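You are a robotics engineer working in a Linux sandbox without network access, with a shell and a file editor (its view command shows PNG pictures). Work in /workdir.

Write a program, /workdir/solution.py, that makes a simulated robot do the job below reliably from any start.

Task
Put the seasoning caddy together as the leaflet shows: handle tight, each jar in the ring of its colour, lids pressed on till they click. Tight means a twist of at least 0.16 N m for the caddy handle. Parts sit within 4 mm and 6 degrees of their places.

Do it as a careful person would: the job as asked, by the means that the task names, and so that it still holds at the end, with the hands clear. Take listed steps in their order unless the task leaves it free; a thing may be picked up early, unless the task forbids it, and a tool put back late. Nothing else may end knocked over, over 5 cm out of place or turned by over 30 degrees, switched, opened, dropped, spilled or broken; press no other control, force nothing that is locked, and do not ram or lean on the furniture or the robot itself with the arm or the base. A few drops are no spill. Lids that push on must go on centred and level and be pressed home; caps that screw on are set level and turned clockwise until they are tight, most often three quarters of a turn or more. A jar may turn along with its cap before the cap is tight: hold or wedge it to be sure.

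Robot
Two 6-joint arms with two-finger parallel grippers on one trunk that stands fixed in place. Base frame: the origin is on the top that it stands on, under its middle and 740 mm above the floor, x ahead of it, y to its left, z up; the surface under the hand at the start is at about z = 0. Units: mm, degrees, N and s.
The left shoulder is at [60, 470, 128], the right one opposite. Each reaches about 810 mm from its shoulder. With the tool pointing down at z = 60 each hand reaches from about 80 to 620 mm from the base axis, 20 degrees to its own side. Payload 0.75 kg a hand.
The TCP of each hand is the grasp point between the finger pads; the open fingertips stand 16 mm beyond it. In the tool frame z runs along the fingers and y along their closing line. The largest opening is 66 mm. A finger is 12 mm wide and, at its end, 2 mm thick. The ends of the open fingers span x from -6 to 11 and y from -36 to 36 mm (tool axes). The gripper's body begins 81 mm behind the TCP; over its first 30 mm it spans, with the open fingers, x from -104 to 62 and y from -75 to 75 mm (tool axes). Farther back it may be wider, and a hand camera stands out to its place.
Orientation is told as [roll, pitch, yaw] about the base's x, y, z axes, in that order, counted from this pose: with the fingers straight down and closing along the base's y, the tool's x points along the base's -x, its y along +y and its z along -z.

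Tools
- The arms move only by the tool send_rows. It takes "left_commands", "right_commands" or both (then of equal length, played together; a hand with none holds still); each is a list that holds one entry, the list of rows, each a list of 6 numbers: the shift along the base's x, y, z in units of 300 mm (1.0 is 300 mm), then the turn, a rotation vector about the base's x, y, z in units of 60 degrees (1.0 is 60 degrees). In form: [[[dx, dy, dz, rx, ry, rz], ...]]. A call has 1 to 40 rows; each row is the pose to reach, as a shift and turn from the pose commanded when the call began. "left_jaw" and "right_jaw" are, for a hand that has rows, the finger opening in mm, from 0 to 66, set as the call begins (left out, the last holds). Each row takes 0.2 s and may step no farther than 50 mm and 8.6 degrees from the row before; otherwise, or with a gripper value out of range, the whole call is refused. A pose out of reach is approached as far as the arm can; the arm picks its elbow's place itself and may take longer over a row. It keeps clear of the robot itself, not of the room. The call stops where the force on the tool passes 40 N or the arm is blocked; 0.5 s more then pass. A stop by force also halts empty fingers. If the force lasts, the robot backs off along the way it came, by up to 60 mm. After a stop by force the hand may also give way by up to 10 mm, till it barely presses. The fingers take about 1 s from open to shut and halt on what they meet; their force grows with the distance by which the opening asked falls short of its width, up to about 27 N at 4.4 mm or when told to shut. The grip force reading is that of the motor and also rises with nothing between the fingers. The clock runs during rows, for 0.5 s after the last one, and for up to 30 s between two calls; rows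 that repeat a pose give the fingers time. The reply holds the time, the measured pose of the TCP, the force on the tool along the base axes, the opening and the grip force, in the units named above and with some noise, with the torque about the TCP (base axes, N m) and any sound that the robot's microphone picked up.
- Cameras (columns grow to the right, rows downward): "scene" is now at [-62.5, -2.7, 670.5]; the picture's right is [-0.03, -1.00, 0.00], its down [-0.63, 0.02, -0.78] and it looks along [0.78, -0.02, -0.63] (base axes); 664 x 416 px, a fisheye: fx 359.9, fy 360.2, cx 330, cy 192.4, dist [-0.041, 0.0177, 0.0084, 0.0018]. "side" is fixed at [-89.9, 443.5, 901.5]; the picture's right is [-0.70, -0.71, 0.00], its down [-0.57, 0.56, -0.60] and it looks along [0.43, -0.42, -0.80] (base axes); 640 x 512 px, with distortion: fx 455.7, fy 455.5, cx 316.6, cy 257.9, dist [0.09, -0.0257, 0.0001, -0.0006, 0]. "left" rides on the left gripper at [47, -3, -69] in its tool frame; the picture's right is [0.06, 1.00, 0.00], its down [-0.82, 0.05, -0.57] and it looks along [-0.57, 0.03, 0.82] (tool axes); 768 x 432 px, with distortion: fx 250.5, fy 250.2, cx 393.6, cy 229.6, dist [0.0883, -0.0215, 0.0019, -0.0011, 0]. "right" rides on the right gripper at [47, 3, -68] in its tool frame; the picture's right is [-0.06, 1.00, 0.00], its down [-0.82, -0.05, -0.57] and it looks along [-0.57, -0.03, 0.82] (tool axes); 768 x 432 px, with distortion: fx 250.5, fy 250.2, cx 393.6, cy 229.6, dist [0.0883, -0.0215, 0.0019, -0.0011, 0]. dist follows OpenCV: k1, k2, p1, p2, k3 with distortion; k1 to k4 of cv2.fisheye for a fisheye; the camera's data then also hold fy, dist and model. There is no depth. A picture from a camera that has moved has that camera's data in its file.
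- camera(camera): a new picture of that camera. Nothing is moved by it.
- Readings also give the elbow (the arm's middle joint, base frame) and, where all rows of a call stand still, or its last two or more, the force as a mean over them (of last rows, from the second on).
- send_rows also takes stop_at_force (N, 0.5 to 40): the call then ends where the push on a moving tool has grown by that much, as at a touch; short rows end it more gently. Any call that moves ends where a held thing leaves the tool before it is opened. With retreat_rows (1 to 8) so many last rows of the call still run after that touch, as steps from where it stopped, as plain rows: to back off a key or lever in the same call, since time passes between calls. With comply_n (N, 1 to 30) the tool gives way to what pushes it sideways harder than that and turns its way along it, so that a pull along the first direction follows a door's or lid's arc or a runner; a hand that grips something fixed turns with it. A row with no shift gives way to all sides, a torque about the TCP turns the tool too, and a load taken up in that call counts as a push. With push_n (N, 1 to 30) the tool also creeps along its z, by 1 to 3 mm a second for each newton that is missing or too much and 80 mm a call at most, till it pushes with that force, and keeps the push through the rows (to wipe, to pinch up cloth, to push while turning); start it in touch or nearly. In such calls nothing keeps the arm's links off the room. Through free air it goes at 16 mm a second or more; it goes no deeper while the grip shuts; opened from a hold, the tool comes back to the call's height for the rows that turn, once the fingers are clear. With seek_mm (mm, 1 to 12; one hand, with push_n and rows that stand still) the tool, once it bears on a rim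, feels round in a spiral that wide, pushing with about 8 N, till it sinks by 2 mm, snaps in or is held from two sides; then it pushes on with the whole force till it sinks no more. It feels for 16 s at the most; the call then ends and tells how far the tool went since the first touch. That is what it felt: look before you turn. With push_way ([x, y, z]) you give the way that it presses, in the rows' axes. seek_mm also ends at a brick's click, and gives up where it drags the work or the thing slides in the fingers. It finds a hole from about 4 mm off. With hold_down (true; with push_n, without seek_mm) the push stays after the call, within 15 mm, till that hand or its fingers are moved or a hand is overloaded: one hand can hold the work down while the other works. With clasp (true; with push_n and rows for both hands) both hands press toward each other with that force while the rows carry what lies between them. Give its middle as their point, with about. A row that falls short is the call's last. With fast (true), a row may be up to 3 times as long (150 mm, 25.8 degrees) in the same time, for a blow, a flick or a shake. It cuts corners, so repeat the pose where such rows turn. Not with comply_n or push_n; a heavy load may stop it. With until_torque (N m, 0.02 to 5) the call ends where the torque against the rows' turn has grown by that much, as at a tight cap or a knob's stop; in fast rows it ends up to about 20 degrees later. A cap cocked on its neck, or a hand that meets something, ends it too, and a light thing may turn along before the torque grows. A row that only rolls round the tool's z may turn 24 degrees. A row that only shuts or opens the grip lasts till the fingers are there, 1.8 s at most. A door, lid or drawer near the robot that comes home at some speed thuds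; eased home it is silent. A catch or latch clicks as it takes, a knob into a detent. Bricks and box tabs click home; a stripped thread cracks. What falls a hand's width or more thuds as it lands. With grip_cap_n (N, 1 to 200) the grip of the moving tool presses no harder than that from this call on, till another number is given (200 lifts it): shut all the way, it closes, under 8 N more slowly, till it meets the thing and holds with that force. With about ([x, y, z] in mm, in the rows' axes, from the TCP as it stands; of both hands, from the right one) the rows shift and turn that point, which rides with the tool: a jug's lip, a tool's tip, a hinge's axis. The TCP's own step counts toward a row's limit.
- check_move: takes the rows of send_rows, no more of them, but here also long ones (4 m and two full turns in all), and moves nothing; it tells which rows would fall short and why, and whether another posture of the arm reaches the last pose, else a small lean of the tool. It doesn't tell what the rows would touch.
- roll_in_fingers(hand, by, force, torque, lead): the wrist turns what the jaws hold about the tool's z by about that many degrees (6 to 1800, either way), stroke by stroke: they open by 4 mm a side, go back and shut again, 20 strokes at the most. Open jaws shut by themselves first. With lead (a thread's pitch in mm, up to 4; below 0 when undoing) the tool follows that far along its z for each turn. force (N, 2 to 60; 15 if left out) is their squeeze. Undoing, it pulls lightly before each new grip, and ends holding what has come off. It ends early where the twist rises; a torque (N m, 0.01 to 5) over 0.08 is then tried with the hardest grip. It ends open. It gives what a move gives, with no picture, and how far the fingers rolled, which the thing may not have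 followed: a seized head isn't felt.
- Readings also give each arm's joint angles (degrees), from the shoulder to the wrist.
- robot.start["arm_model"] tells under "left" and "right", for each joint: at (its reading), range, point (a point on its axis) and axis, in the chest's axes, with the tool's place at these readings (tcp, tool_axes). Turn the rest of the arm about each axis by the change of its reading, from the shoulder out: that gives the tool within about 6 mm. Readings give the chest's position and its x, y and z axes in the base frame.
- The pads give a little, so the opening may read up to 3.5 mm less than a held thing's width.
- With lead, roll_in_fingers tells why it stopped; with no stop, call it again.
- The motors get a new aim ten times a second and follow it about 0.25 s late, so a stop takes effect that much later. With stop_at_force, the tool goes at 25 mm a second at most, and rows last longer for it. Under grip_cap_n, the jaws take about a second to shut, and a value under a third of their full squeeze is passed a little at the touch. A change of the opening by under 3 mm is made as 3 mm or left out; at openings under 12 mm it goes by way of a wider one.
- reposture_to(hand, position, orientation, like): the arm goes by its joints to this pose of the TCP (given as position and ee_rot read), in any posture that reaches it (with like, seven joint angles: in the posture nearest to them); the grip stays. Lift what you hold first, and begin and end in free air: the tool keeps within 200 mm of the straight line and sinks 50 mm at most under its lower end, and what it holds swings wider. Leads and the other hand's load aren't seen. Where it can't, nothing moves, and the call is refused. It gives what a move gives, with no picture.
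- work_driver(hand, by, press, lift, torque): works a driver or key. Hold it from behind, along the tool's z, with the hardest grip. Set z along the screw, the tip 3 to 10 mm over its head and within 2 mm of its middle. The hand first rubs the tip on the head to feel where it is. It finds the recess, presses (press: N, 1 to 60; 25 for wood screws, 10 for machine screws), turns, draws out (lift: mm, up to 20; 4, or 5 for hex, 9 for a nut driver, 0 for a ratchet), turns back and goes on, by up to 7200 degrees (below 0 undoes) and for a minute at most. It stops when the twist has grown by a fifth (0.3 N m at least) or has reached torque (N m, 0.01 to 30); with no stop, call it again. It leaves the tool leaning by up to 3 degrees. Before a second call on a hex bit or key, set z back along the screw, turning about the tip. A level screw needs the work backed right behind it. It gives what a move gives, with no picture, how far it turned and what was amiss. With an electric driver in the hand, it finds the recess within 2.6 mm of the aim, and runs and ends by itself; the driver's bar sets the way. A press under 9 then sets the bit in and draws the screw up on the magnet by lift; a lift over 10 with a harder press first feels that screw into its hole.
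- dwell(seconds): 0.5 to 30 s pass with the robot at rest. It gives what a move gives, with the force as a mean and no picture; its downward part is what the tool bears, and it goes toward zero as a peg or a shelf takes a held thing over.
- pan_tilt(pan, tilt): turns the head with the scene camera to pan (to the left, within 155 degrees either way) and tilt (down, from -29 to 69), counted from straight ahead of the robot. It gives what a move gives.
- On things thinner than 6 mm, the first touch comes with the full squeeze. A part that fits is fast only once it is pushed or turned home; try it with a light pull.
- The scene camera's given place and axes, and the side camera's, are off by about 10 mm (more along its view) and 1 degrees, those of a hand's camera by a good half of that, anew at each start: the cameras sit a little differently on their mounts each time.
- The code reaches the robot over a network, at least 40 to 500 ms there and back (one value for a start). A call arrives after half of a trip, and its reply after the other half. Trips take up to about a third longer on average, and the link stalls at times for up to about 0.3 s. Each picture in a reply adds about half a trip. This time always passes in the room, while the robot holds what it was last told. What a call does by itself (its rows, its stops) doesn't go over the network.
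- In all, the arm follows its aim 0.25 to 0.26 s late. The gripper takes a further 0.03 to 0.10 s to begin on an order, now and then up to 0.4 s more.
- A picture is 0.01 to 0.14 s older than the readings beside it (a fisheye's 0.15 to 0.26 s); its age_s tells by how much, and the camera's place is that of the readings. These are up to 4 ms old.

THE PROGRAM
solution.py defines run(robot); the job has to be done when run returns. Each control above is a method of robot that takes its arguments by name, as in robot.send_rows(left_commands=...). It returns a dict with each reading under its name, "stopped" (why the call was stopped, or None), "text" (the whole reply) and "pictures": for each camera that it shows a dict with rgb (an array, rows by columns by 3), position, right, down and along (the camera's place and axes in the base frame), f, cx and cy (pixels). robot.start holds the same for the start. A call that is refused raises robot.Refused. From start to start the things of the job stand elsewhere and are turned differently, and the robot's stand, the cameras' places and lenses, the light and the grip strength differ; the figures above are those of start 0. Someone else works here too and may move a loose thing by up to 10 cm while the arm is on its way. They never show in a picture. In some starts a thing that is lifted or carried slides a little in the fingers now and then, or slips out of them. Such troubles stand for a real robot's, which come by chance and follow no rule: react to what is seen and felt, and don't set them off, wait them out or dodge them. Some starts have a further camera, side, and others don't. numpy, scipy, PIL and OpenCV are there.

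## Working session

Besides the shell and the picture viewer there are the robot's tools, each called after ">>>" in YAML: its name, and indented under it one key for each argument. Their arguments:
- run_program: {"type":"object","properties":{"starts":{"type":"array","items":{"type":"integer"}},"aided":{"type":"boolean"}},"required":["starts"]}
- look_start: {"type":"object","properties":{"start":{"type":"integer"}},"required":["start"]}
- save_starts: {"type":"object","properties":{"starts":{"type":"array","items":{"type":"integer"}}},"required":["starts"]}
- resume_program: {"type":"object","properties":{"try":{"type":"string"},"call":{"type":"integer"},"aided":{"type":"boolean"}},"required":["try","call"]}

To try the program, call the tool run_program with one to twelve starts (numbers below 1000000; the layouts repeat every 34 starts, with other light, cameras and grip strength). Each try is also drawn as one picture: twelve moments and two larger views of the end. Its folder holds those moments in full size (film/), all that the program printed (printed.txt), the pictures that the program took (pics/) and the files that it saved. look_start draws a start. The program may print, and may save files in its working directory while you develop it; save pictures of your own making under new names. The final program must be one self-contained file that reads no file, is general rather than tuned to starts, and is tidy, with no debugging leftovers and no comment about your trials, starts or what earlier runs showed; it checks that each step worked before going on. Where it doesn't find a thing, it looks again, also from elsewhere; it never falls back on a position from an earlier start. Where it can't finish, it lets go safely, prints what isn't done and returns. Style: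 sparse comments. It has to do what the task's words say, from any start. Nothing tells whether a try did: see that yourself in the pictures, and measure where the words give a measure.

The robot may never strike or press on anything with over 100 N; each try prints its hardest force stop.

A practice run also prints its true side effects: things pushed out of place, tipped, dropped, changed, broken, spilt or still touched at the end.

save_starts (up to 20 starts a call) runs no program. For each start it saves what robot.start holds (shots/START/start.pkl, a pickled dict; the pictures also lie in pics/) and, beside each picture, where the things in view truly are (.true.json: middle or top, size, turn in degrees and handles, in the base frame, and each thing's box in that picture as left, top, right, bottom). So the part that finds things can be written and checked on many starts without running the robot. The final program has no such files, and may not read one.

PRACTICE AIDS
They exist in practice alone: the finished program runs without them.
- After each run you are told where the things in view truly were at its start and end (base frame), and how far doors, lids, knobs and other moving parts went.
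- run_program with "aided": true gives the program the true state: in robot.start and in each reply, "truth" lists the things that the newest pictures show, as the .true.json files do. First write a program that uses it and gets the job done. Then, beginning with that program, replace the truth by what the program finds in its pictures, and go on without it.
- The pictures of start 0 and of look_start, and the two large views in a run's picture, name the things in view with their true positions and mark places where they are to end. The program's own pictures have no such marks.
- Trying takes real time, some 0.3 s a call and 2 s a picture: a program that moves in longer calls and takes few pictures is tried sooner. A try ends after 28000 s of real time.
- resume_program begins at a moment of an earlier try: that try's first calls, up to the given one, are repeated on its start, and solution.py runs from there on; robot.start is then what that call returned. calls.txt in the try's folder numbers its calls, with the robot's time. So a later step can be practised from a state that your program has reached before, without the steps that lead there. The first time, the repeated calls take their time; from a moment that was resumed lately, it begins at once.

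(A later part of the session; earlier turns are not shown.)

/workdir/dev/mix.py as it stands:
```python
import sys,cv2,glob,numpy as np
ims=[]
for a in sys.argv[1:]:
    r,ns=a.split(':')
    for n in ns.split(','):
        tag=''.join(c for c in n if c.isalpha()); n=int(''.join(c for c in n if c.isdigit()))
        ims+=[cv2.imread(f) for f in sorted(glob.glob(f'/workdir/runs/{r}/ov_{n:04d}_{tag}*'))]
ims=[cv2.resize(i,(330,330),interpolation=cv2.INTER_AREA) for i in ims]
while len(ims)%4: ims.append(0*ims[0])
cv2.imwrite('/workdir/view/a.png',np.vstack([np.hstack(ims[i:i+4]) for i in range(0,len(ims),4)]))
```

>>> run_program:
  starts: [1,2,3,4,8,31,11,20]
  aided: true

```text
start 1: the program ran to its end; ended at 1233 s after 706 calls; force stops 0; side effects: none; picture: runs/026_start1/film.png
truly, at the start (base frame, mm): caddy base middle [313.0, -115.0, 31.0], turned -94.0 degrees; brass spacer middle [181.0, 233.0, 8.0], turned 100.0 degrees; brass spacer middle [449.0, 300.0, 23.0], turned -169.0 degrees; brass spacer middle [217.0, 38.0, 23.0], turned 118.0 degrees; brass spacer middle [514.0, 283.0, 13.0], turned -101.0 degrees; jar holder plate middle [367.0, 122.0, 23.0], turned 14.0 degrees; chilli flake jar middle [164.0, -43.0, 33.0], turned -175.0 degrees; seasoning spoon middle [420.0, -310.0, 65.0], turned -90.0 degrees; sugar jar middle [340.0, -374.0, 43.0], turned -90.0 degrees; seasoning spoon middle [420.0, -380.0, 65.0], turned -90.0 degrees; peanut jar middle [340.0, -456.0, 43.0], turned -90.0 degrees; seasoning spoon middle [420.0, -450.0, 65.0], turned -90.0 degrees; green chilli jar middle [202.0, -618.0, 33.0], turned 20.0 degrees; seasoning spoon middle [420.0, -520.0, 65.0], turned -90.0 degrees; caddy handle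 middle [149.0, 317.0, 12.0], turned 49.0 degrees; jar lid middle [315.0, -294.0, 23.0], turned 144.0 degrees
truly, at the end (base frame, mm): caddy base middle [312.0, -115.0, 31.0], turned -94.0 degrees; brass spacer middle [238.0, -29.0, 31.0], turned 55.0 degrees; brass spacer middle [398.0, -41.0, 31.0], turned 72.0 degrees; brass spacer middle [387.0, -201.0, 31.0], turned 83.0 degrees; brass spacer middle [227.0, -190.0, 31.0], turned -136.0 degrees; jar holder plate middle [313.0, -116.0, 37.0], turned -94.0 degrees; chilli flake jar middle [276.0, -70.0, 51.0], turned 134.0 degrees; seasoning spoon middle [239.0, -110.0, 73.0], turned -94.0 degrees; sugar jar middle [270.0, -154.0, 51.0], turned 41.0 degrees; seasoning spoon middle [309.0, -190.0, 73.0], turned -3.0 degrees; peanut jar middle [359.0, -76.0, 51.0], turned -19.0 degrees; seasoning spoon middle [317.0, -42.0, 73.0], turned 177.0 degrees; green chilli jar middle [353.0, -160.0, 51.0], turned 135.0 degrees; seasoning spoon middle [387.0, -121.0, 73.0], turned 88.0 degrees; caddy handle middle [312.0, -115.0, 97.0], turned 94.0 degrees; jar lid middle [359.0, -76.0, 91.0], turned 170.0 degrees

start 2: the program ran to its end; ended at 1741 s after 945 calls; force stops 0; side effects: none; picture: runs/026_start2/film.png
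truly, at the start (base frame, mm): caddy base middle [259.0, -134.0, 31.0], turned -92.0 degrees; brass spacer middle [229.0, 233.0, 23.0], turned 41.0 degrees; brass spacer middle [161.0, 20.0, 13.0], turned 18.0 degrees; brass spacer middle [212.0, -22.0, 8.0], turned -1.0 degrees; brass spacer middle [159.0, 315.0, 13.0], turned -58.0 degrees; jar holder plate middle [325.0, 110.0, 23.0], turned -90.0 degrees; chilli flake jar middle [500.0, -430.0, 33.0], turned 58.0 degrees; seasoning spoon middle [420.0, -310.0, 65.0], turned -90.0 degrees; sugar jar middle [358.0, -368.0, 43.0], turned 30.0 degrees; seasoning spoon middle [420.0, -380.0, 65.0], turned -90.0 degrees; peanut jar middle [340.0, -456.0, 43.0], turned -90.0 degrees; seasoning spoon middle [420.0, -450.0, 65.0], turned -90.0 degrees; green chilli jar middle [264.0, -633.0, 33.0], turned 106.0 degrees; seasoning spoon middle [420.0, -520.0, 65.0], turned -90.0 degrees; caddy handle middle [511.0, 241.0, 12.0], turned 45.0 degrees; jar lid middle [177.0, -285.0, 15.0], turned -121.0 degrees
truly, at the end (base frame, mm): caddy base middle [259.0, -133.0, 31.0], turned -92.0 degrees; brass spacer middle [177.0, -210.0, 31.0], turned 50.0 degrees; brass spacer middle [337.0, -216.0, 31.0], turned -15.0 degrees; brass spacer middle [182.0, -51.0, 31.0], turned -168.0 degrees; brass spacer middle [341.0, -56.0, 31.0], turned -70.0 degrees; jar holder plate middle [260.0, -133.0, 37.0], turned -92.0 degrees; chilli flake jar middle [219.0, -88.0, 51.0], turned 24.0 degrees; seasoning spoon middle [333.0, -135.0, 73.0], turned 88.0 degrees; sugar jar middle [218.0, -174.0, 51.0], turned 89.0 degrees; seasoning spoon middle [266.0, -59.0, 73.0], turned 177.0 degrees; peanut jar middle [304.0, -93.0, 51.0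], turned 13.0 degrees; seasoning spoon middle [257.0, -206.0, 73.0], turned 3.0 degrees; green chilli jar middle [300.0, -176.0, 51.0], turned 179.0 degrees; seasoning spoon middle [187.0, -130.0, 73.0], turned -93.0 degrees; caddy handle middle [259.0, -133.0, 97.0], turned 16.0 degrees; jar lid middle [304.0, -93.0, 91.0], turned -165.0 degrees

start 3: the program ran to its end; ended at 1041 s after 663 calls; force stops 0; side effects: none; picture: runs/026_start3/film.png
truly, at the start (base frame, mm): caddy base middle [299.0, 25.0, 31.0], turned -85.0 degrees; brass spacer middle [230.0, 410.0, 23.0], turned 90.0 degrees; brass spacer middle [495.0, 301.0, 13.0], turned -51.0 degrees; brass spacer middle [371.0, 456.0, 13.0], turned 1.0 degrees; brass spacer middle [508.0, 380.0, 13.0], turned 49.0 degrees; jar holder plate middle [279.0, 268.0, 23.0], turned 110.0 degrees; chilli flake jar middle [297.0, -131.0, 43.0], turned 12.0 degrees; seasoning spoon middle [420.0, -160.0, 65.0], turned -90.0 degrees; sugar jar middle [320.0, -215.0, 43.0], turned 115.0 degrees; seasoning spoon middle [420.0, -230.0, 65.0], turned -90.0 degrees; peanut jar middle [283.0, -313.0, 43.0], turned 175.0 degrees; seasoning spoon middle [420.0, -300.0, 65.0], turned -90.0 degrees; green chilli jar middle [373.0, -324.0, 43.0], turned -84.0 degrees; seasoning spoon middle [420.0, -370.0, 65.0], turned -90.0 degrees; caddy handle middle [459.0, 322.0, 19.0], turned -6.0 degrees; jar lid middle [192.0, -136.0, 21.0], turned -60.0 degrees
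truly, at the end (base frame, mm): caddy base middle [298.0, 26.0, 31.0], turned -86.0 degrees; brass spacer middle [385.0, -47.0, 31.0], turned 20.0 degrees; brass spacer middle [226.0, -60.0, 31.0], turned -107.0 degrees; brass spacer middle [212.0, 100.0, 31.0], turned -70.0 degrees; brass spacer middle [372.0, 113.0, 31.0], turned 8.0 degrees; jar holder plate middle [298.0, 26.0, 37.0], turned -85.0 degrees; chilli flake jar middle [252.0, 65.0, 51.0], turned -14.0 degrees; seasoning spoon middle [371.0, 31.0, 73.0], turned 95.0 degrees; sugar jar middle [259.0, -21.0, 51.0], turned 165.0 degrees; seasoning spoon middle [292.0, 100.0, 73.0], turned -175.0 degrees; peanut jar middle [336.0, 71.0, 51.0], turned -63.0 degrees; seasoning spoon middle [224.0, 19.0, 73.0], turned -105.0 degrees; green chilli jar middle [342.0, -14.0, 51.0], turned -80.0 degrees; seasoning spoon middle [304.0, -47.0, 73.0], turned 5.0 degrees; caddy handle middle [298.0, 26.0, 97.0], turned -7.0 degrees; jar lid middle [336.0, 71.0, 91.0], turned -157.0 degrees

start 4: the program ran to its end; ended at 1231 s after 812 calls; force stops 0; side effects: none; picture: runs/026_start4/film.png
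truly, at the start (base frame, mm): caddy base middle [293.0, 32.0, 31.0], turned -92.0 degrees; brass spacer middle [175.0, 429.0, 8.0], turned 88.0 degrees; brass spacer middle [201.0, 335.0, 23.0], turned -91.0 degrees; brass spacer middle [310.0, 481.0, 8.0], turned 177.0 degrees; brass spacer middle [492.0, 370.0, 13.0], turned -97.0 degrees; jar holder plate middle [317.0, 279.0, 23.0], turned -93.0 degrees; chilli flake jar middle [449.0, -73.0, 38.0], turned 70.0 degrees; seasoning spoon middle [423.0, -152.0, 65.0], turned -82.0 degrees; sugar jar middle [360.0, -220.0, 43.0], turned -32.0 degrees; seasoning spoon middle [434.0, -221.0, 65.0], turned -82.0 degrees; peanut jar middle [366.0, -308.0, 43.0], turned -82.0 degrees; seasoning spoon middle [444.0, -290.0, 65.0], turned -82.0 degrees; green chilli jar middle [432.0, -435.0, 39.0], turned -107.0 degrees; seasoning spoon middle [454.0, -359.0, 65.0], turned -82.0 degrees; caddy handle middle [462.0, 491.0, 12.0], turned 110.0 degrees; jar lid middle [344.0, -132.0, 23.0], turned 79.0 degrees
truly, at the end (base frame, mm): caddy base middle [293.0, 33.0, 31.0], turned -92.0 degrees; brass spacer middle [217.0, 115.0, 31.0], turned 16.0 degrees; brass spacer middle [209.0, -44.0, 31.0], turned 40.0 degrees; brass spacer middle [369.0, -49.0, 31.0], turned -162.0 degrees; jar holder plate middle [292.0, 32.0, 37.0], turned -92.0 degrees; chilli flake jar middle [252.0, 74.0, 51.0], turned 119.0 degrees; seasoning spoon middle [295.0, 107.0, 73.0], turned 179.0 degrees; sugar jar middle [249.0, -7.0, 51.0], turned -5.0 degrees; seasoning spoon middle [217.0, 35.0, 73.0], turned -109.0 degrees; peanut jar middle [336.0, 73.0, 51.0], turned 21.0 degrees; seasoning spoon middle [367.0, 29.0, 73.0], turned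 88.0 degrees; green chilli jar middle [333.0, -12.0, 51.0], turned -58.0 degrees; seasoning spoon middle [288.0, -42.0, 73.0], turned -1.0 degrees; caddy handle middle [293.0, 33.0, 97.0], turned 71.0 degrees; jar lid middle [336.0, 73.0, 91.0], turned 166.0 degrees; jar lid middle [333.0, -12.0, 91.0], turned -138.0 degrees

start 8: the program ran to its end; ended at 2455 s after 1687 calls; force stops 0; side effects: none; picture: runs/026_start8/film.png
truly, at the start (base frame, mm): caddy base middle [287.0, 76.0, 31.0], turned -94.0 degrees; brass spacer middle [189.0, 428.0, 23.0], turned 170.0 degrees; brass spacer middle [493.0, 376.0, 13.0], turned 133.0 degrees; brass spacer middle [463.0, 260.0, 13.0], turned 10.0 degrees; brass spacer middle [200.0, 529.0, 8.0], turned 176.0 degrees; jar holder plate middle [301.0, 320.0, 23.0], turned -94.0 degrees; chilli flake jar middle [477.0, -233.0, 33.0], turned -94.0 degrees; seasoning spoon middle [420.0, -110.0, 65.0], turned -90.0 degrees; sugar jar middle [340.0, -174.0, 43.0], turned -90.0 degrees; seasoning spoon middle [420.0, -180.0, 65.0], turned -90.0 degrees; peanut jar middle [340.0, -256.0, 43.0], turned -90.0 degrees; seasoning spoon middle [420.0, -250.0, 65.0], turned -90.0 degrees; green chilli jar middle [296.0, -419.0, 33.0], turned -41.0 degrees; seasoning spoon middle [420.0, -320.0, 65.0], turned -90.0 degrees; caddy handle middle [378.0, 501.0, 19.0], turned 156.0 degrees; jar lid middle [451.0, 14.0, 13.0], turned -160.0 degrees
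truly, at the end (base frame, mm): caddy base middle [287.0, 76.0, 31.0], turned -94.0 degrees; brass spacer middle [213.0, 162.0, 31.0], turned 136.0 degrees; brass spacer middle [361.0, -10.0, 31.0], turned 7.0 degrees; brass spacer middle [372.0, 150.0, 31.0], turned -11.0 degrees; brass spacer middle [202.0, 2.0, 31.0], turned 124.0 degrees; jar holder plate middle [287.0, 75.0, 37.0], turned -95.0 degrees; chilli flake jar middle [249.0, 121.0, 51.0], turned 127.0 degrees; seasoning spoon middle [213.0, 81.0, 73.0], turned -95.0 degrees; sugar jar middle [242.0, 35.0, 51.0], turned 25.0 degrees; seasoning spoon middle [360.0, 69.0, 73.0], turned 85.0 degrees; peanut jar middle [333.0, 115.0, 51.0], turned -20.0 degrees; seasoning spoon middle [282.0, 1.0, 73.0], turned -4.0 degrees; green chilli jar middle [326.0, 30.0, 51.0], turned 120.0 degrees; seasoning spoon middle [413.0, -322.0, 65.0], turned -85.0 degrees; caddy handle middle [287.0, 76.0, 97.0], turned 78.0 degrees; jar lid middle [326.0, 30.0, 91.0], turned 107.0 degrees
Can't go on: too many tries
Not done: 1 x spoon

start 31: the program ran to its end; ended at 1241 s after 681 calls; force stops 1, the hardest at 46 N; side effects: none; picture: runs/026_start31/film.png
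truly, at the start (base frame, mm): caddy base middle [310.0, -221.0, 31.0], turned 178.0 degrees; brass spacer middle [198.0, 182.0, 23.0], turned 168.0 degrees; brass spacer middle [183.0, -157.0, 13.0], turned -7.0 degrees; brass spacer middle [286.0, 206.0, 8.0], turned -3.0 degrees; brass spacer middle [386.0, 223.0, 13.0], turned -53.0 degrees; jar holder plate middle [309.0, 6.0, 23.0], turned -91.0 degrees; chilli flake jar middle [485.0, -576.0, 33.0], turned -173.0 degrees; seasoning spoon middle [420.0, -410.0, 65.0], turned -90.0 degrees; sugar jar middle [340.0, -474.0, 43.0], turned -90.0 degrees; seasoning spoon middle [420.0, -480.0, 65.0], turned -90.0 degrees; peanut jar middle [307.0, -558.0, 43.0], turned -74.0 degrees; seasoning spoon middle [420.0, -550.0, 65.0], turned -90.0 degrees; green chilli jar middle [151.0, -663.0, 33.0], turned 1.0 degrees; seasoning spoon middle [420.0, -620.0, 65.0], turned -90.0 degrees; caddy handle middle [447.0, 140.0, 17.0], turned 32.0 degrees; jar lid middle [142.0, -347.0, 13.0], turned -31.0 degrees
truly, at the end (base frame, mm): caddy base middle [310.0, -220.0, 31.0], turned 179.0 degrees; brass spacer middle [393.0, -142.0, 31.0], turned 108.0 degrees; brass spacer middle [389.0, -302.0, 31.0], turned -52.0 degrees; brass spacer middle [229.0, -298.0, 31.0], turned -20.0 degrees; brass spacer middle [233.0, -138.0, 31.0], turned -96.0 degrees; jar holder plate middle [311.0, -220.0, 37.0], turned -92.0 degrees; chilli flake jar middle [271.0, -178.0, 51.0], turned -86.0 degrees; seasoning spoon middle [312.0, -146.0, 73.0], turned 178.0 degrees; sugar jar middle [267.0, -260.0, 51.0], turned 29.0 degrees; seasoning spoon middle [385.0, -222.0, 73.0], turned 88.0 degrees; peanut jar middle [354.0, -179.0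, 51.0], turned -30.0 degrees; seasoning spoon middle [308.0, -294.0, 73.0], turned -3.0 degrees; green chilli jar middle [353.0, -263.0, 51.0], turned 136.0 degrees; seasoning spoon middle [236.0, -218.0, 73.0], turned -91.0 degrees; caddy handle middle [310.0, -220.0, 97.0], turned 98.0 degrees; jar lid middle [353.0, -263.0, 91.0], turned -47.0 degrees

start 11: the program ran to its end; ended at 1801 s after 964 calls; force stops 0; side effects: none; picture: runs/026_start11/film.png
truly, at the start (base frame, mm): caddy base middle [270.0, -37.0, 31.0], turned -89.0 degrees; brass spacer middle [138.0, 354.0, 13.0], turned 1.0 degrees; brass spacer middle [233.0, 254.0, 23.0], turned 166.0 degrees; brass spacer middle [213.0, 198.0, 23.0], turned 63.0 degrees; brass spacer middle [496.0, 375.0, 13.0], turned 45.0 degrees; jar holder plate middle [368.0, 226.0, 23.0], turned 172.0 degrees; chilli flake jar middle [457.0, -101.0, 33.0], turned 57.0 degrees; seasoning spoon middle [420.0, -210.0, 65.0], turned -90.0 degrees; sugar jar middle [340.0, -274.0, 43.0], turned -90.0 degrees; seasoning spoon middle [420.0, -280.0, 65.0], turned -90.0 degrees; peanut jar middle [340.0, -356.0, 43.0], turned -90.0 degrees; seasoning spoon middle [420.0, -350.0, 65.0], turned -90.0 degrees; green chilli jar middle [503.0, -406.0, 33.0], turned 138.0 degrees; seasoning spoon middle [420.0, -420.0, 65.0], turned -90.0 degrees; caddy handle middle [517.0, 216.0, 12.0], turned -30.0 degrees; jar lid middle [499.0, -325.0, 13.0], turned 82.0 degrees
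truly, at the end (base frame, mm): caddy base middle [271.0, -39.0, 31.0], turned -91.0 degrees; brass spacer middle [352.0, 39.0, 31.0], turned -1.0 degrees; brass spacer middle [193.0, 42.0, 31.0], turned 94.0 degrees; brass spacer middle [350.0, -121.0, 31.0], turned 39.0 degrees; brass spacer middle [190.0, -117.0, 31.0], turned -31.0 degrees; jar holder plate middle [271.0, -40.0, 37.0], turned -91.0 degrees; chilli flake jar middle [229.0, 2.0, 51.0], turned 6.0 degrees; seasoning spoon middle [272.0, 35.0, 73.0], turned -180.0 degrees; sugar jar middle [228.0, -80.0, 51.0], turned -45.0 degrees; seasoning spoon middle [197.0, -38.0, 73.0], turned -92.0 degrees; peanut jar middle [314.0, 2.0, 51.0], turned 45.0 degrees; seasoning spoon middle [269.0, -115.0, 73.0], turned 13.0 degrees; green chilli jar middle [313.0, -83.0, 51.0], turned 172.0 degrees; seasoning spoon middle [345.0, -41.0, 73.0], turned 89.0 degrees; caddy handle middle [271.0, -39.0, 97.0], turned 53.0 degrees; jar lid middle [314.0, 2.0, 91.0], turned 126.0 degrees

start 20: the program ran to its end; ended at 1175 s after 739 calls; force stops 0; side effects: none; picture: runs/026_start20/film.png
truly, at the start (base frame, mm): caddy base middle [287.0, -27.0, 31.0], turned -85.0 degrees; brass spacer middle [181.0, 311.0, 8.0], turned -90.0 degrees; brass spacer middle [478.0, 226.0, 13.0], turned 24.0 degrees; brass spacer middle [185.0, 119.0, 8.0], turned -75.0 degrees; brass spacer middle [498.0, 343.0, 13.0], turned 55.0 degrees; jar holder plate middle [325.0, 210.0, 23.0], turned -90.0 degrees; chilli flake jar middle [459.0, -215.0, 38.0], turned -180.0 degrees; seasoning spoon middle [408.0, -217.0, 65.0], turned -90.0 degrees; sugar jar middle [296.0, -278.0, 43.0], turned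 110.0 degrees; seasoning spoon middle [408.0, -287.0, 65.0], turned -90.0 degrees; peanut jar middle [329.0, -363.0, 43.0], turned -90.0 degrees; seasoning spoon middle [409.0, -357.0, 65.0], turned -90.0 degrees; green chilli jar middle [516.0, -442.0, 33.0], turned 144.0 degrees; seasoning spoon middle [409.0, -427.0, 65.0], turned -90.0 degrees; caddy handle middle [95.0, 211.0, 12.0], turned -179.0 degrees; jar lid middle [211.0, -234.0, 23.0], turned 33.0 degrees
truly, at the end (base frame, mm): caddy base middle [287.0, -26.0, 31.0], turned -85.0 degrees; brass spacer middle [200.0, 46.0, 31.0], turned -139.0 degrees; brass spacer middle [215.0, -113.0, 31.0], turned -27.0 degrees; brass spacer middle [359.0, 61.0, 31.0], turned -112.0 degrees; brass spacer middle [375.0, -99.0, 31.0], turned -16.0 degrees; jar holder plate middle [288.0, -26.0, 37.0], turned -85.0 degrees; chilli flake jar middle [241.0, 12.0, 51.0], turned -158.0 degrees; seasoning spoon middle [280.0, 48.0, 73.0], turned 163.0 degrees; sugar jar middle [250.0, -71.0, 51.0], turned 10.0 degrees; seasoning spoon middle [295.0, -99.0, 73.0], turned -24.0 degrees; peanut jar middle [326.0, 20.0, 51.0], turned -26.0 degrees; seasoning spoon middle [215.0, -33.0, 73.0], turned -84.0 degrees; green chilli jar middle [335.0, -64.0, 51.0], turned -122.0 degrees; seasoning spoon middle [361.0, -19.0, 73.0], turned 119.0 degrees; caddy handle middle [287.0, -26.0, 97.0], turned 35.0 degrees; jar lid middle [335.0, -64.0, 91.0], turned 68.0 degrees
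```

```bash
cd /workdir && for s in 20 8; do echo == $s; awk '/plan spoon/{f=1} f' runs/026_start$s/out.txt | grep -v "arrive\|sink\|caddy\|travel" | sed 's/\.0\b//g; s/  */ /g' | cut -c1-135 | head -38; done
```

```text
== 20
575 plan spoon [407 -219 66.2] 0.36 right hold 3 cost 0.37 0.00 0.00 to [282 46.3 18.2] 0.00 True
577 spot spoon 0.44 [0.1 1.5 0 0.8 0.2 -0.1] T[-1 -1.7 1.2] tilt 1/0 yaw -0.2
581 closed 7.80 [1.2 -0.1 0.5 0.2 0.2 0]
585 load 7.80 0.57 24 [0 0.1 -0.1 -0.2 -0.3 -0.2] 0.60 23 [0.5 -0.5 -0.5 -0.5 -0.6 -0.7] T[1.9 -1.7 2.7] tilt 0/1 yaw -0.1
595 probe [0 0] [-0.1 -0.1 -31.2]
599 spot spoon 0.51 [3.2 -0.8 0 0.1 -0.3 -8.1] T[5.4 -2.9 -0.1] tilt 0/0 yaw 13.7
599 DONE spoon [3.2 -0.8 0] 435.00 971.90
599 plan spoon [406 -289 66.2] 0.22 right hold 4 cost 0.00 0.00 0.00 to [295 -102 17.9] 0.00 True
602 spot spoon 0.36 [0.7 1.7 0 0.8 -0.4 0.3] T[-1.3 -1.3 1.1] tilt 1/0 yaw -0.9
606 closed 7.80 [0.8 -0.3 1.4 0 0.1 -0.3]
609 load 8.10 0.38 34 [0.3 0 0 0.4 1.1 0] 0.31 33 [0.5 -0.3 -0.3 0.1 -1.5 0.1] T[-1.5 -2.1 1.1] tilt 1/1 yaw 32.9
614 probe [0 0] [0.2 0.8 0.5]
619 probe [0 -0.5] [0 0.3 1.1]
622 load 8.10 0.46 36 [0.4 -0.1 0 0.3 1.1 0] 0.43 32 [0.5 -0.6 -0.3 0 -2.7 0.1] T[-2.2 -2.1 0.6] tilt 1/2 yaw 32.9
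625 probe [0 0] [0.6 -1.2 0.6]
629 probe [0 0.5] [0.3 0.3 0.3]
633 probe [-1 0] [-0.9 -0.1 0.9]
640 probe [0 1.5] [-0.8 2.6 0.2]
643 load 7.80 0.44 36 [0.1 0.1 0.2 0.1 0.7 -0.1] 0.37 32 [0.6 -0.2 -0.4 -0.1 -3.9 -0.1] T[-1.7 -1.5 0.5] tilt 1/2 yaw 32
647 probe [1.5 0.5] [2 0.3 0.5]
654 probe [-1 -1.5] [-1.5 -1.2 -0.3]
661 probe [0.5 1.5] [1.3 1.7 -0.3]
668 probe [-1.5 1] [-0.6 0.9 0.2]
671 load 8.10 0.39 36 [0.4 0 0.1 -0.6 0.4 0.3] 0.47 31 [3.2 0.4 -0.1 0 -5.2 -0.2] T[-2.6 -2.2 -0.6] tilt 1/1 yaw 28.6
675 probe [0 -2] [1 -1.7 -0.6]
685 probe [-2.5 0.5] [-2.3 0.5 -32.6]
689 spot spoon 0.30 [-0.2 1.6 0 0.7 -0.4 -0.7] T[-0.8 -1.4 0.6] tilt 1/0 yaw 28.1
689 DONE spoon [-0.2 1.6 0] 435.00 1095.10
689 plan spoon [407 -358 66.7] 1.23 right hold 13 cost 0.01 0.01 0.00 to [215 -33.8 18.6] 0.00 True
691 spot spoon 0.55 [-1.8 0.2 0 0.5 0.7 -1.2] T[-2.1 -1.8 1.7] tilt 1/0 yaw -1.5
695 closed 7.80 [-0.2 0.6 0.1 0.2 -0.1 0.1]
698 load 7.80 0.57 34 [0.7 -0.4 -0.2 -0.6 1.3 0.3] 0.57 34 [1.4 -0.3 -1.3 -0.6 0.9 -0.1] T[1.3 -0.7 0.9] tilt 1/1 yaw -1.1
708 probe [0 0] [0.9 0.1 -31.9]
712 spot spoon 0.57 [-0.1 -1.3 0 -0.7 -0.1 -4] T[-0.1 -2.1 0.5] tilt 1/0 yaw -5.3
712 DONE spoon [-0.1 -1.3 0] 435.00 1129.00
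712 plan spoon [406 -429 65] 1.81 right hold 4 cost 0.02 0.02 0.00 to [362 -21.1 18.4] 0.00 True
714 spot spoon 0.41 [-1.2 0 0 0.1 0.6 1] T[-2.7 -2.3 0] tilt 2/0 yaw -1
718 closed 7.80 [0.4 -1.1 1.3 0.5 0.1 -0.4]
== 8
647 plan spoon [420 -181 64.3] 0.50 right hold 4 cost 12.00 0.00 0.00 to [282 2.4 18] 0.00 False
649 spot spoon 0.35 [1 2.5 0 1.6 -0.6 1] T[0.1 0.3 -0.7] tilt 1/0 yaw -1.4
654 closed 8.00 [0.1 -0.6 1.7 0.3 -0.3 0.4]
657 load 8.00 0.35 35 [0.4 -0.3 0.1 -0.4 0.2 0.1] 0.46 30 [0.9 -0.4 0 0.1 -2.8 -0.1] alt T[-0.4 0.4 -0.6] tilt 3/1 yaw -1.9
669 probe [0 0] [1.1 0.5 -32.9]
673 spot spoon 0.57 [-0.7 1.1 0 0.1 0.4 1.9] T[0.6 0.3 0.3] tilt 0/0 yaw 0.1
673 plan spoon [282 3.3 73.3] 0.41 left hold 4 cost 0.01 0.01 0.00 to [362 69.8 18.3] 0.00 True
676 spot spoon 0.64 [0.1 0.1 0 -0.2 0.2 0] T[0.9 0.6 0.3] tilt 1/0 yaw 0.1
680 closed 8.00 [0 0.1 3.2 -0.3 0.1 0.1]
683 load 8.00 0.51 34 [0.3 0.7 -0.1 0.7 -1.2 0.3] 0.69 32 [3 0.1 -1 0.4 -3.4 0.2] alt T[1 -2.6 1.3] tilt 4/2 yaw 0.6
694 probe [0 0] [0.1 -0.7 -30.1]
698 spot spoon 0.52 [0.5 -0.1 0 0.3 -0.5 -1.2] T[2 0.6 -0.2] tilt 1/0 yaw -1
698 DONE spoon [0.5 -0.1 0] 1151.20 1115.60
698 plan spoon [420 -108 66.2] 1.47 right hold 4 cost 12.01 0.01 0.00 to [282 2.5 17.8] 0.00 False
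701 spot spoon 0.40 [1.1 -0.6 0 -0.4 -0.7 -1] T[0.5 1.4 1.2] tilt 1/0 yaw -1
706 closed 8.00 [0.5 0.4 -0.4 -0.1 0.2 -0.2]
709 load 8.00 0.39 35 [0.6 -0.2 0.1 -1 1.2 0.4] 0.47 30 [1.1 -0.3 0.3 0 -2.8 0] T[-1.7 0.4 1] tilt 2/1 yaw -1.4
716 probe [0 0] [0.2 0.6 1.4]
721 probe [-0.5 -0.5] [-0.4 0 0.8]
724 load 8.00 0.43 36 [0.1 -0.3 -0.1 0.5 -0.1 -0.1] 0.47 31 [-0.8 -1.2 -0.3 0.4 -2.8 -0.1] T[-1.1 0.7 0.8] tilt 0/2 yaw -1.6
731 probe [0.5 -1] [0.8 -1.9 0.7]
739 probe [1.5 0] [1.5 0.1 0.6]
751 probe [-1.5 -0.5] [-2.5 -0.8 -31.4]
755 spot spoon 0.54 [-1.1 -0.2 0 0.3 1 2.7] T[-0.2 0.8 0.5] tilt 1/0 yaw -0.1
755 plan spoon [282 1.8 73.5] 1.04 left hold 4 cost 0.00 0.00 0.00 to [214 82 18.4] 0.00 True
758 spot spoon 0.66 [-0.1 0 0 -0.1 0.3 -0.2] T[0.1 0.9 0.5] tilt 1/0 yaw -0.2
762 closed 8.00 [-0.7 -0.6 2.1 -0.2 0.1 0.1]
765 load 8.00 0.55 34 [-0.1 0.3 0.1 0.3 0.2 0] 0.74 32 [0.2 0.1 -0.5 0 -1.6 0] alt T[1.7 2.2 1.2] tilt 2/1 yaw -0.1
776 probe [0 0] [0.6 -0.5 -30.7]
780 spot spoon 0.56 [0.8 -1.2 0 -0.5 -0.8 0.9] T[2 0.7 -0.1] tilt 1/0 yaw 1.1
780 DONE spoon [0.8 -1.2 0] 1273.80 1238.00
780 plan spoon [419 -251 64.2] 1.26 right hold 4 cost 12.01 0.01 0.00 to [282 2.5 17.9] 0.00 False
783 spot spoon 0.46 [1 -0.1 0 0 -0.7 2] T[-1.1 -1 -0.8] tilt 1/0 yaw -0.6
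788 closed 8.00 [0 0 0.9 0 0.1 0]
791 load 8.00 0.52 35 [0.7 -0.5 0.1 -0.5 1.3 0.3] 0.50 34 [1.7 -0.2 0.1 -0.4 0.4 -0.4] T[1.1 0 0] tilt 2/2 yaw -0.6
802 probe [0 0] [1.1 0.8 -32.7]
806 spot spoon 0.59 [-1.3 0.7 0 0.4 1.5 1.5] T[0 1.6 0] tilt 2/0 yaw 0.8
806 DONE spoon [-1.3 0.7 0] 1278.40 1313.10
```

```bash
cd /workdir && python3 dev/mix.py 026_start20:585l,599,609l,622l,671l,689,698l 026_start8:657l,683l,709l,724l,791l;  awk '/plan spoon/{f=1} f' runs/026_start8/out.txt | grep "plan\|RETRY\|STOP" | sed 's/\.0\b//g; s/  */ /g' | cut -c1-135 | sed -n 6,14p
```

```text
806 plan spoon [419 -320 64.2] 1.36 right hold 4 cost 112.02 0.02 0.00 to [420 -250 10] 0.00 False
830 plan spoon [419 -251 64] 1.77 right hold 4 cost 112.01 0.01 0.00 to [418 -321 9.1] 0.01 False
862 plan spoon [418 -320 63.4] 2.08 right hold 4 cost 112.01 0.01 0.00 to [418 -251 8.5] 0.01 False
965 RETRY the spoon doesn't go into its place
1226 plan spoon [423 -113 63.6] 0.68 right hold 13 cost 113.01 1.01 0.00 to [417 -320 8.6] 0.01 False
1248 plan spoon [416 -322 63.5] 0.60 right hold 13 cost 113.00 1.00 0.00 to [418 -250 8.5] 0.01 False
1273 plan spoon [417 -251 63.6] 2.01 right hold 13 cost 113.01 1.01 0.00 to [416 -320 8.6] 0.01 False
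1297 plan spoon [415 -321 63.5] 1.22 right hold 13 cost 113.00 1.00 0.00 to [417 -250 8.5] 0.01 False
1321 plan spoon [417 -252 63.4] 1.35 right hold 13 cost 113.01 1.01 0.00 to [415 -321 8.4] 0.01 False
```

```bash
cd /workdir && ls && wc -l src/*.py
```

```text
build.py
dev
mk.py
pics
runs
shots
solution.py
src
src_bak_023
src_bak_025
start0
view
  124 src/a_geom.py
  214 src/b_arm.py
  207 src/c_view.py
  179 src/d_shapes.py
   81 src/e_rig.py
   55 src/f_room.py
  131 src/g_cell.py
  162 src/h_find.py
  257 src/i_scout.py
  297 src/j_hands.py
  182 src/k_job.py
 1889 total
```

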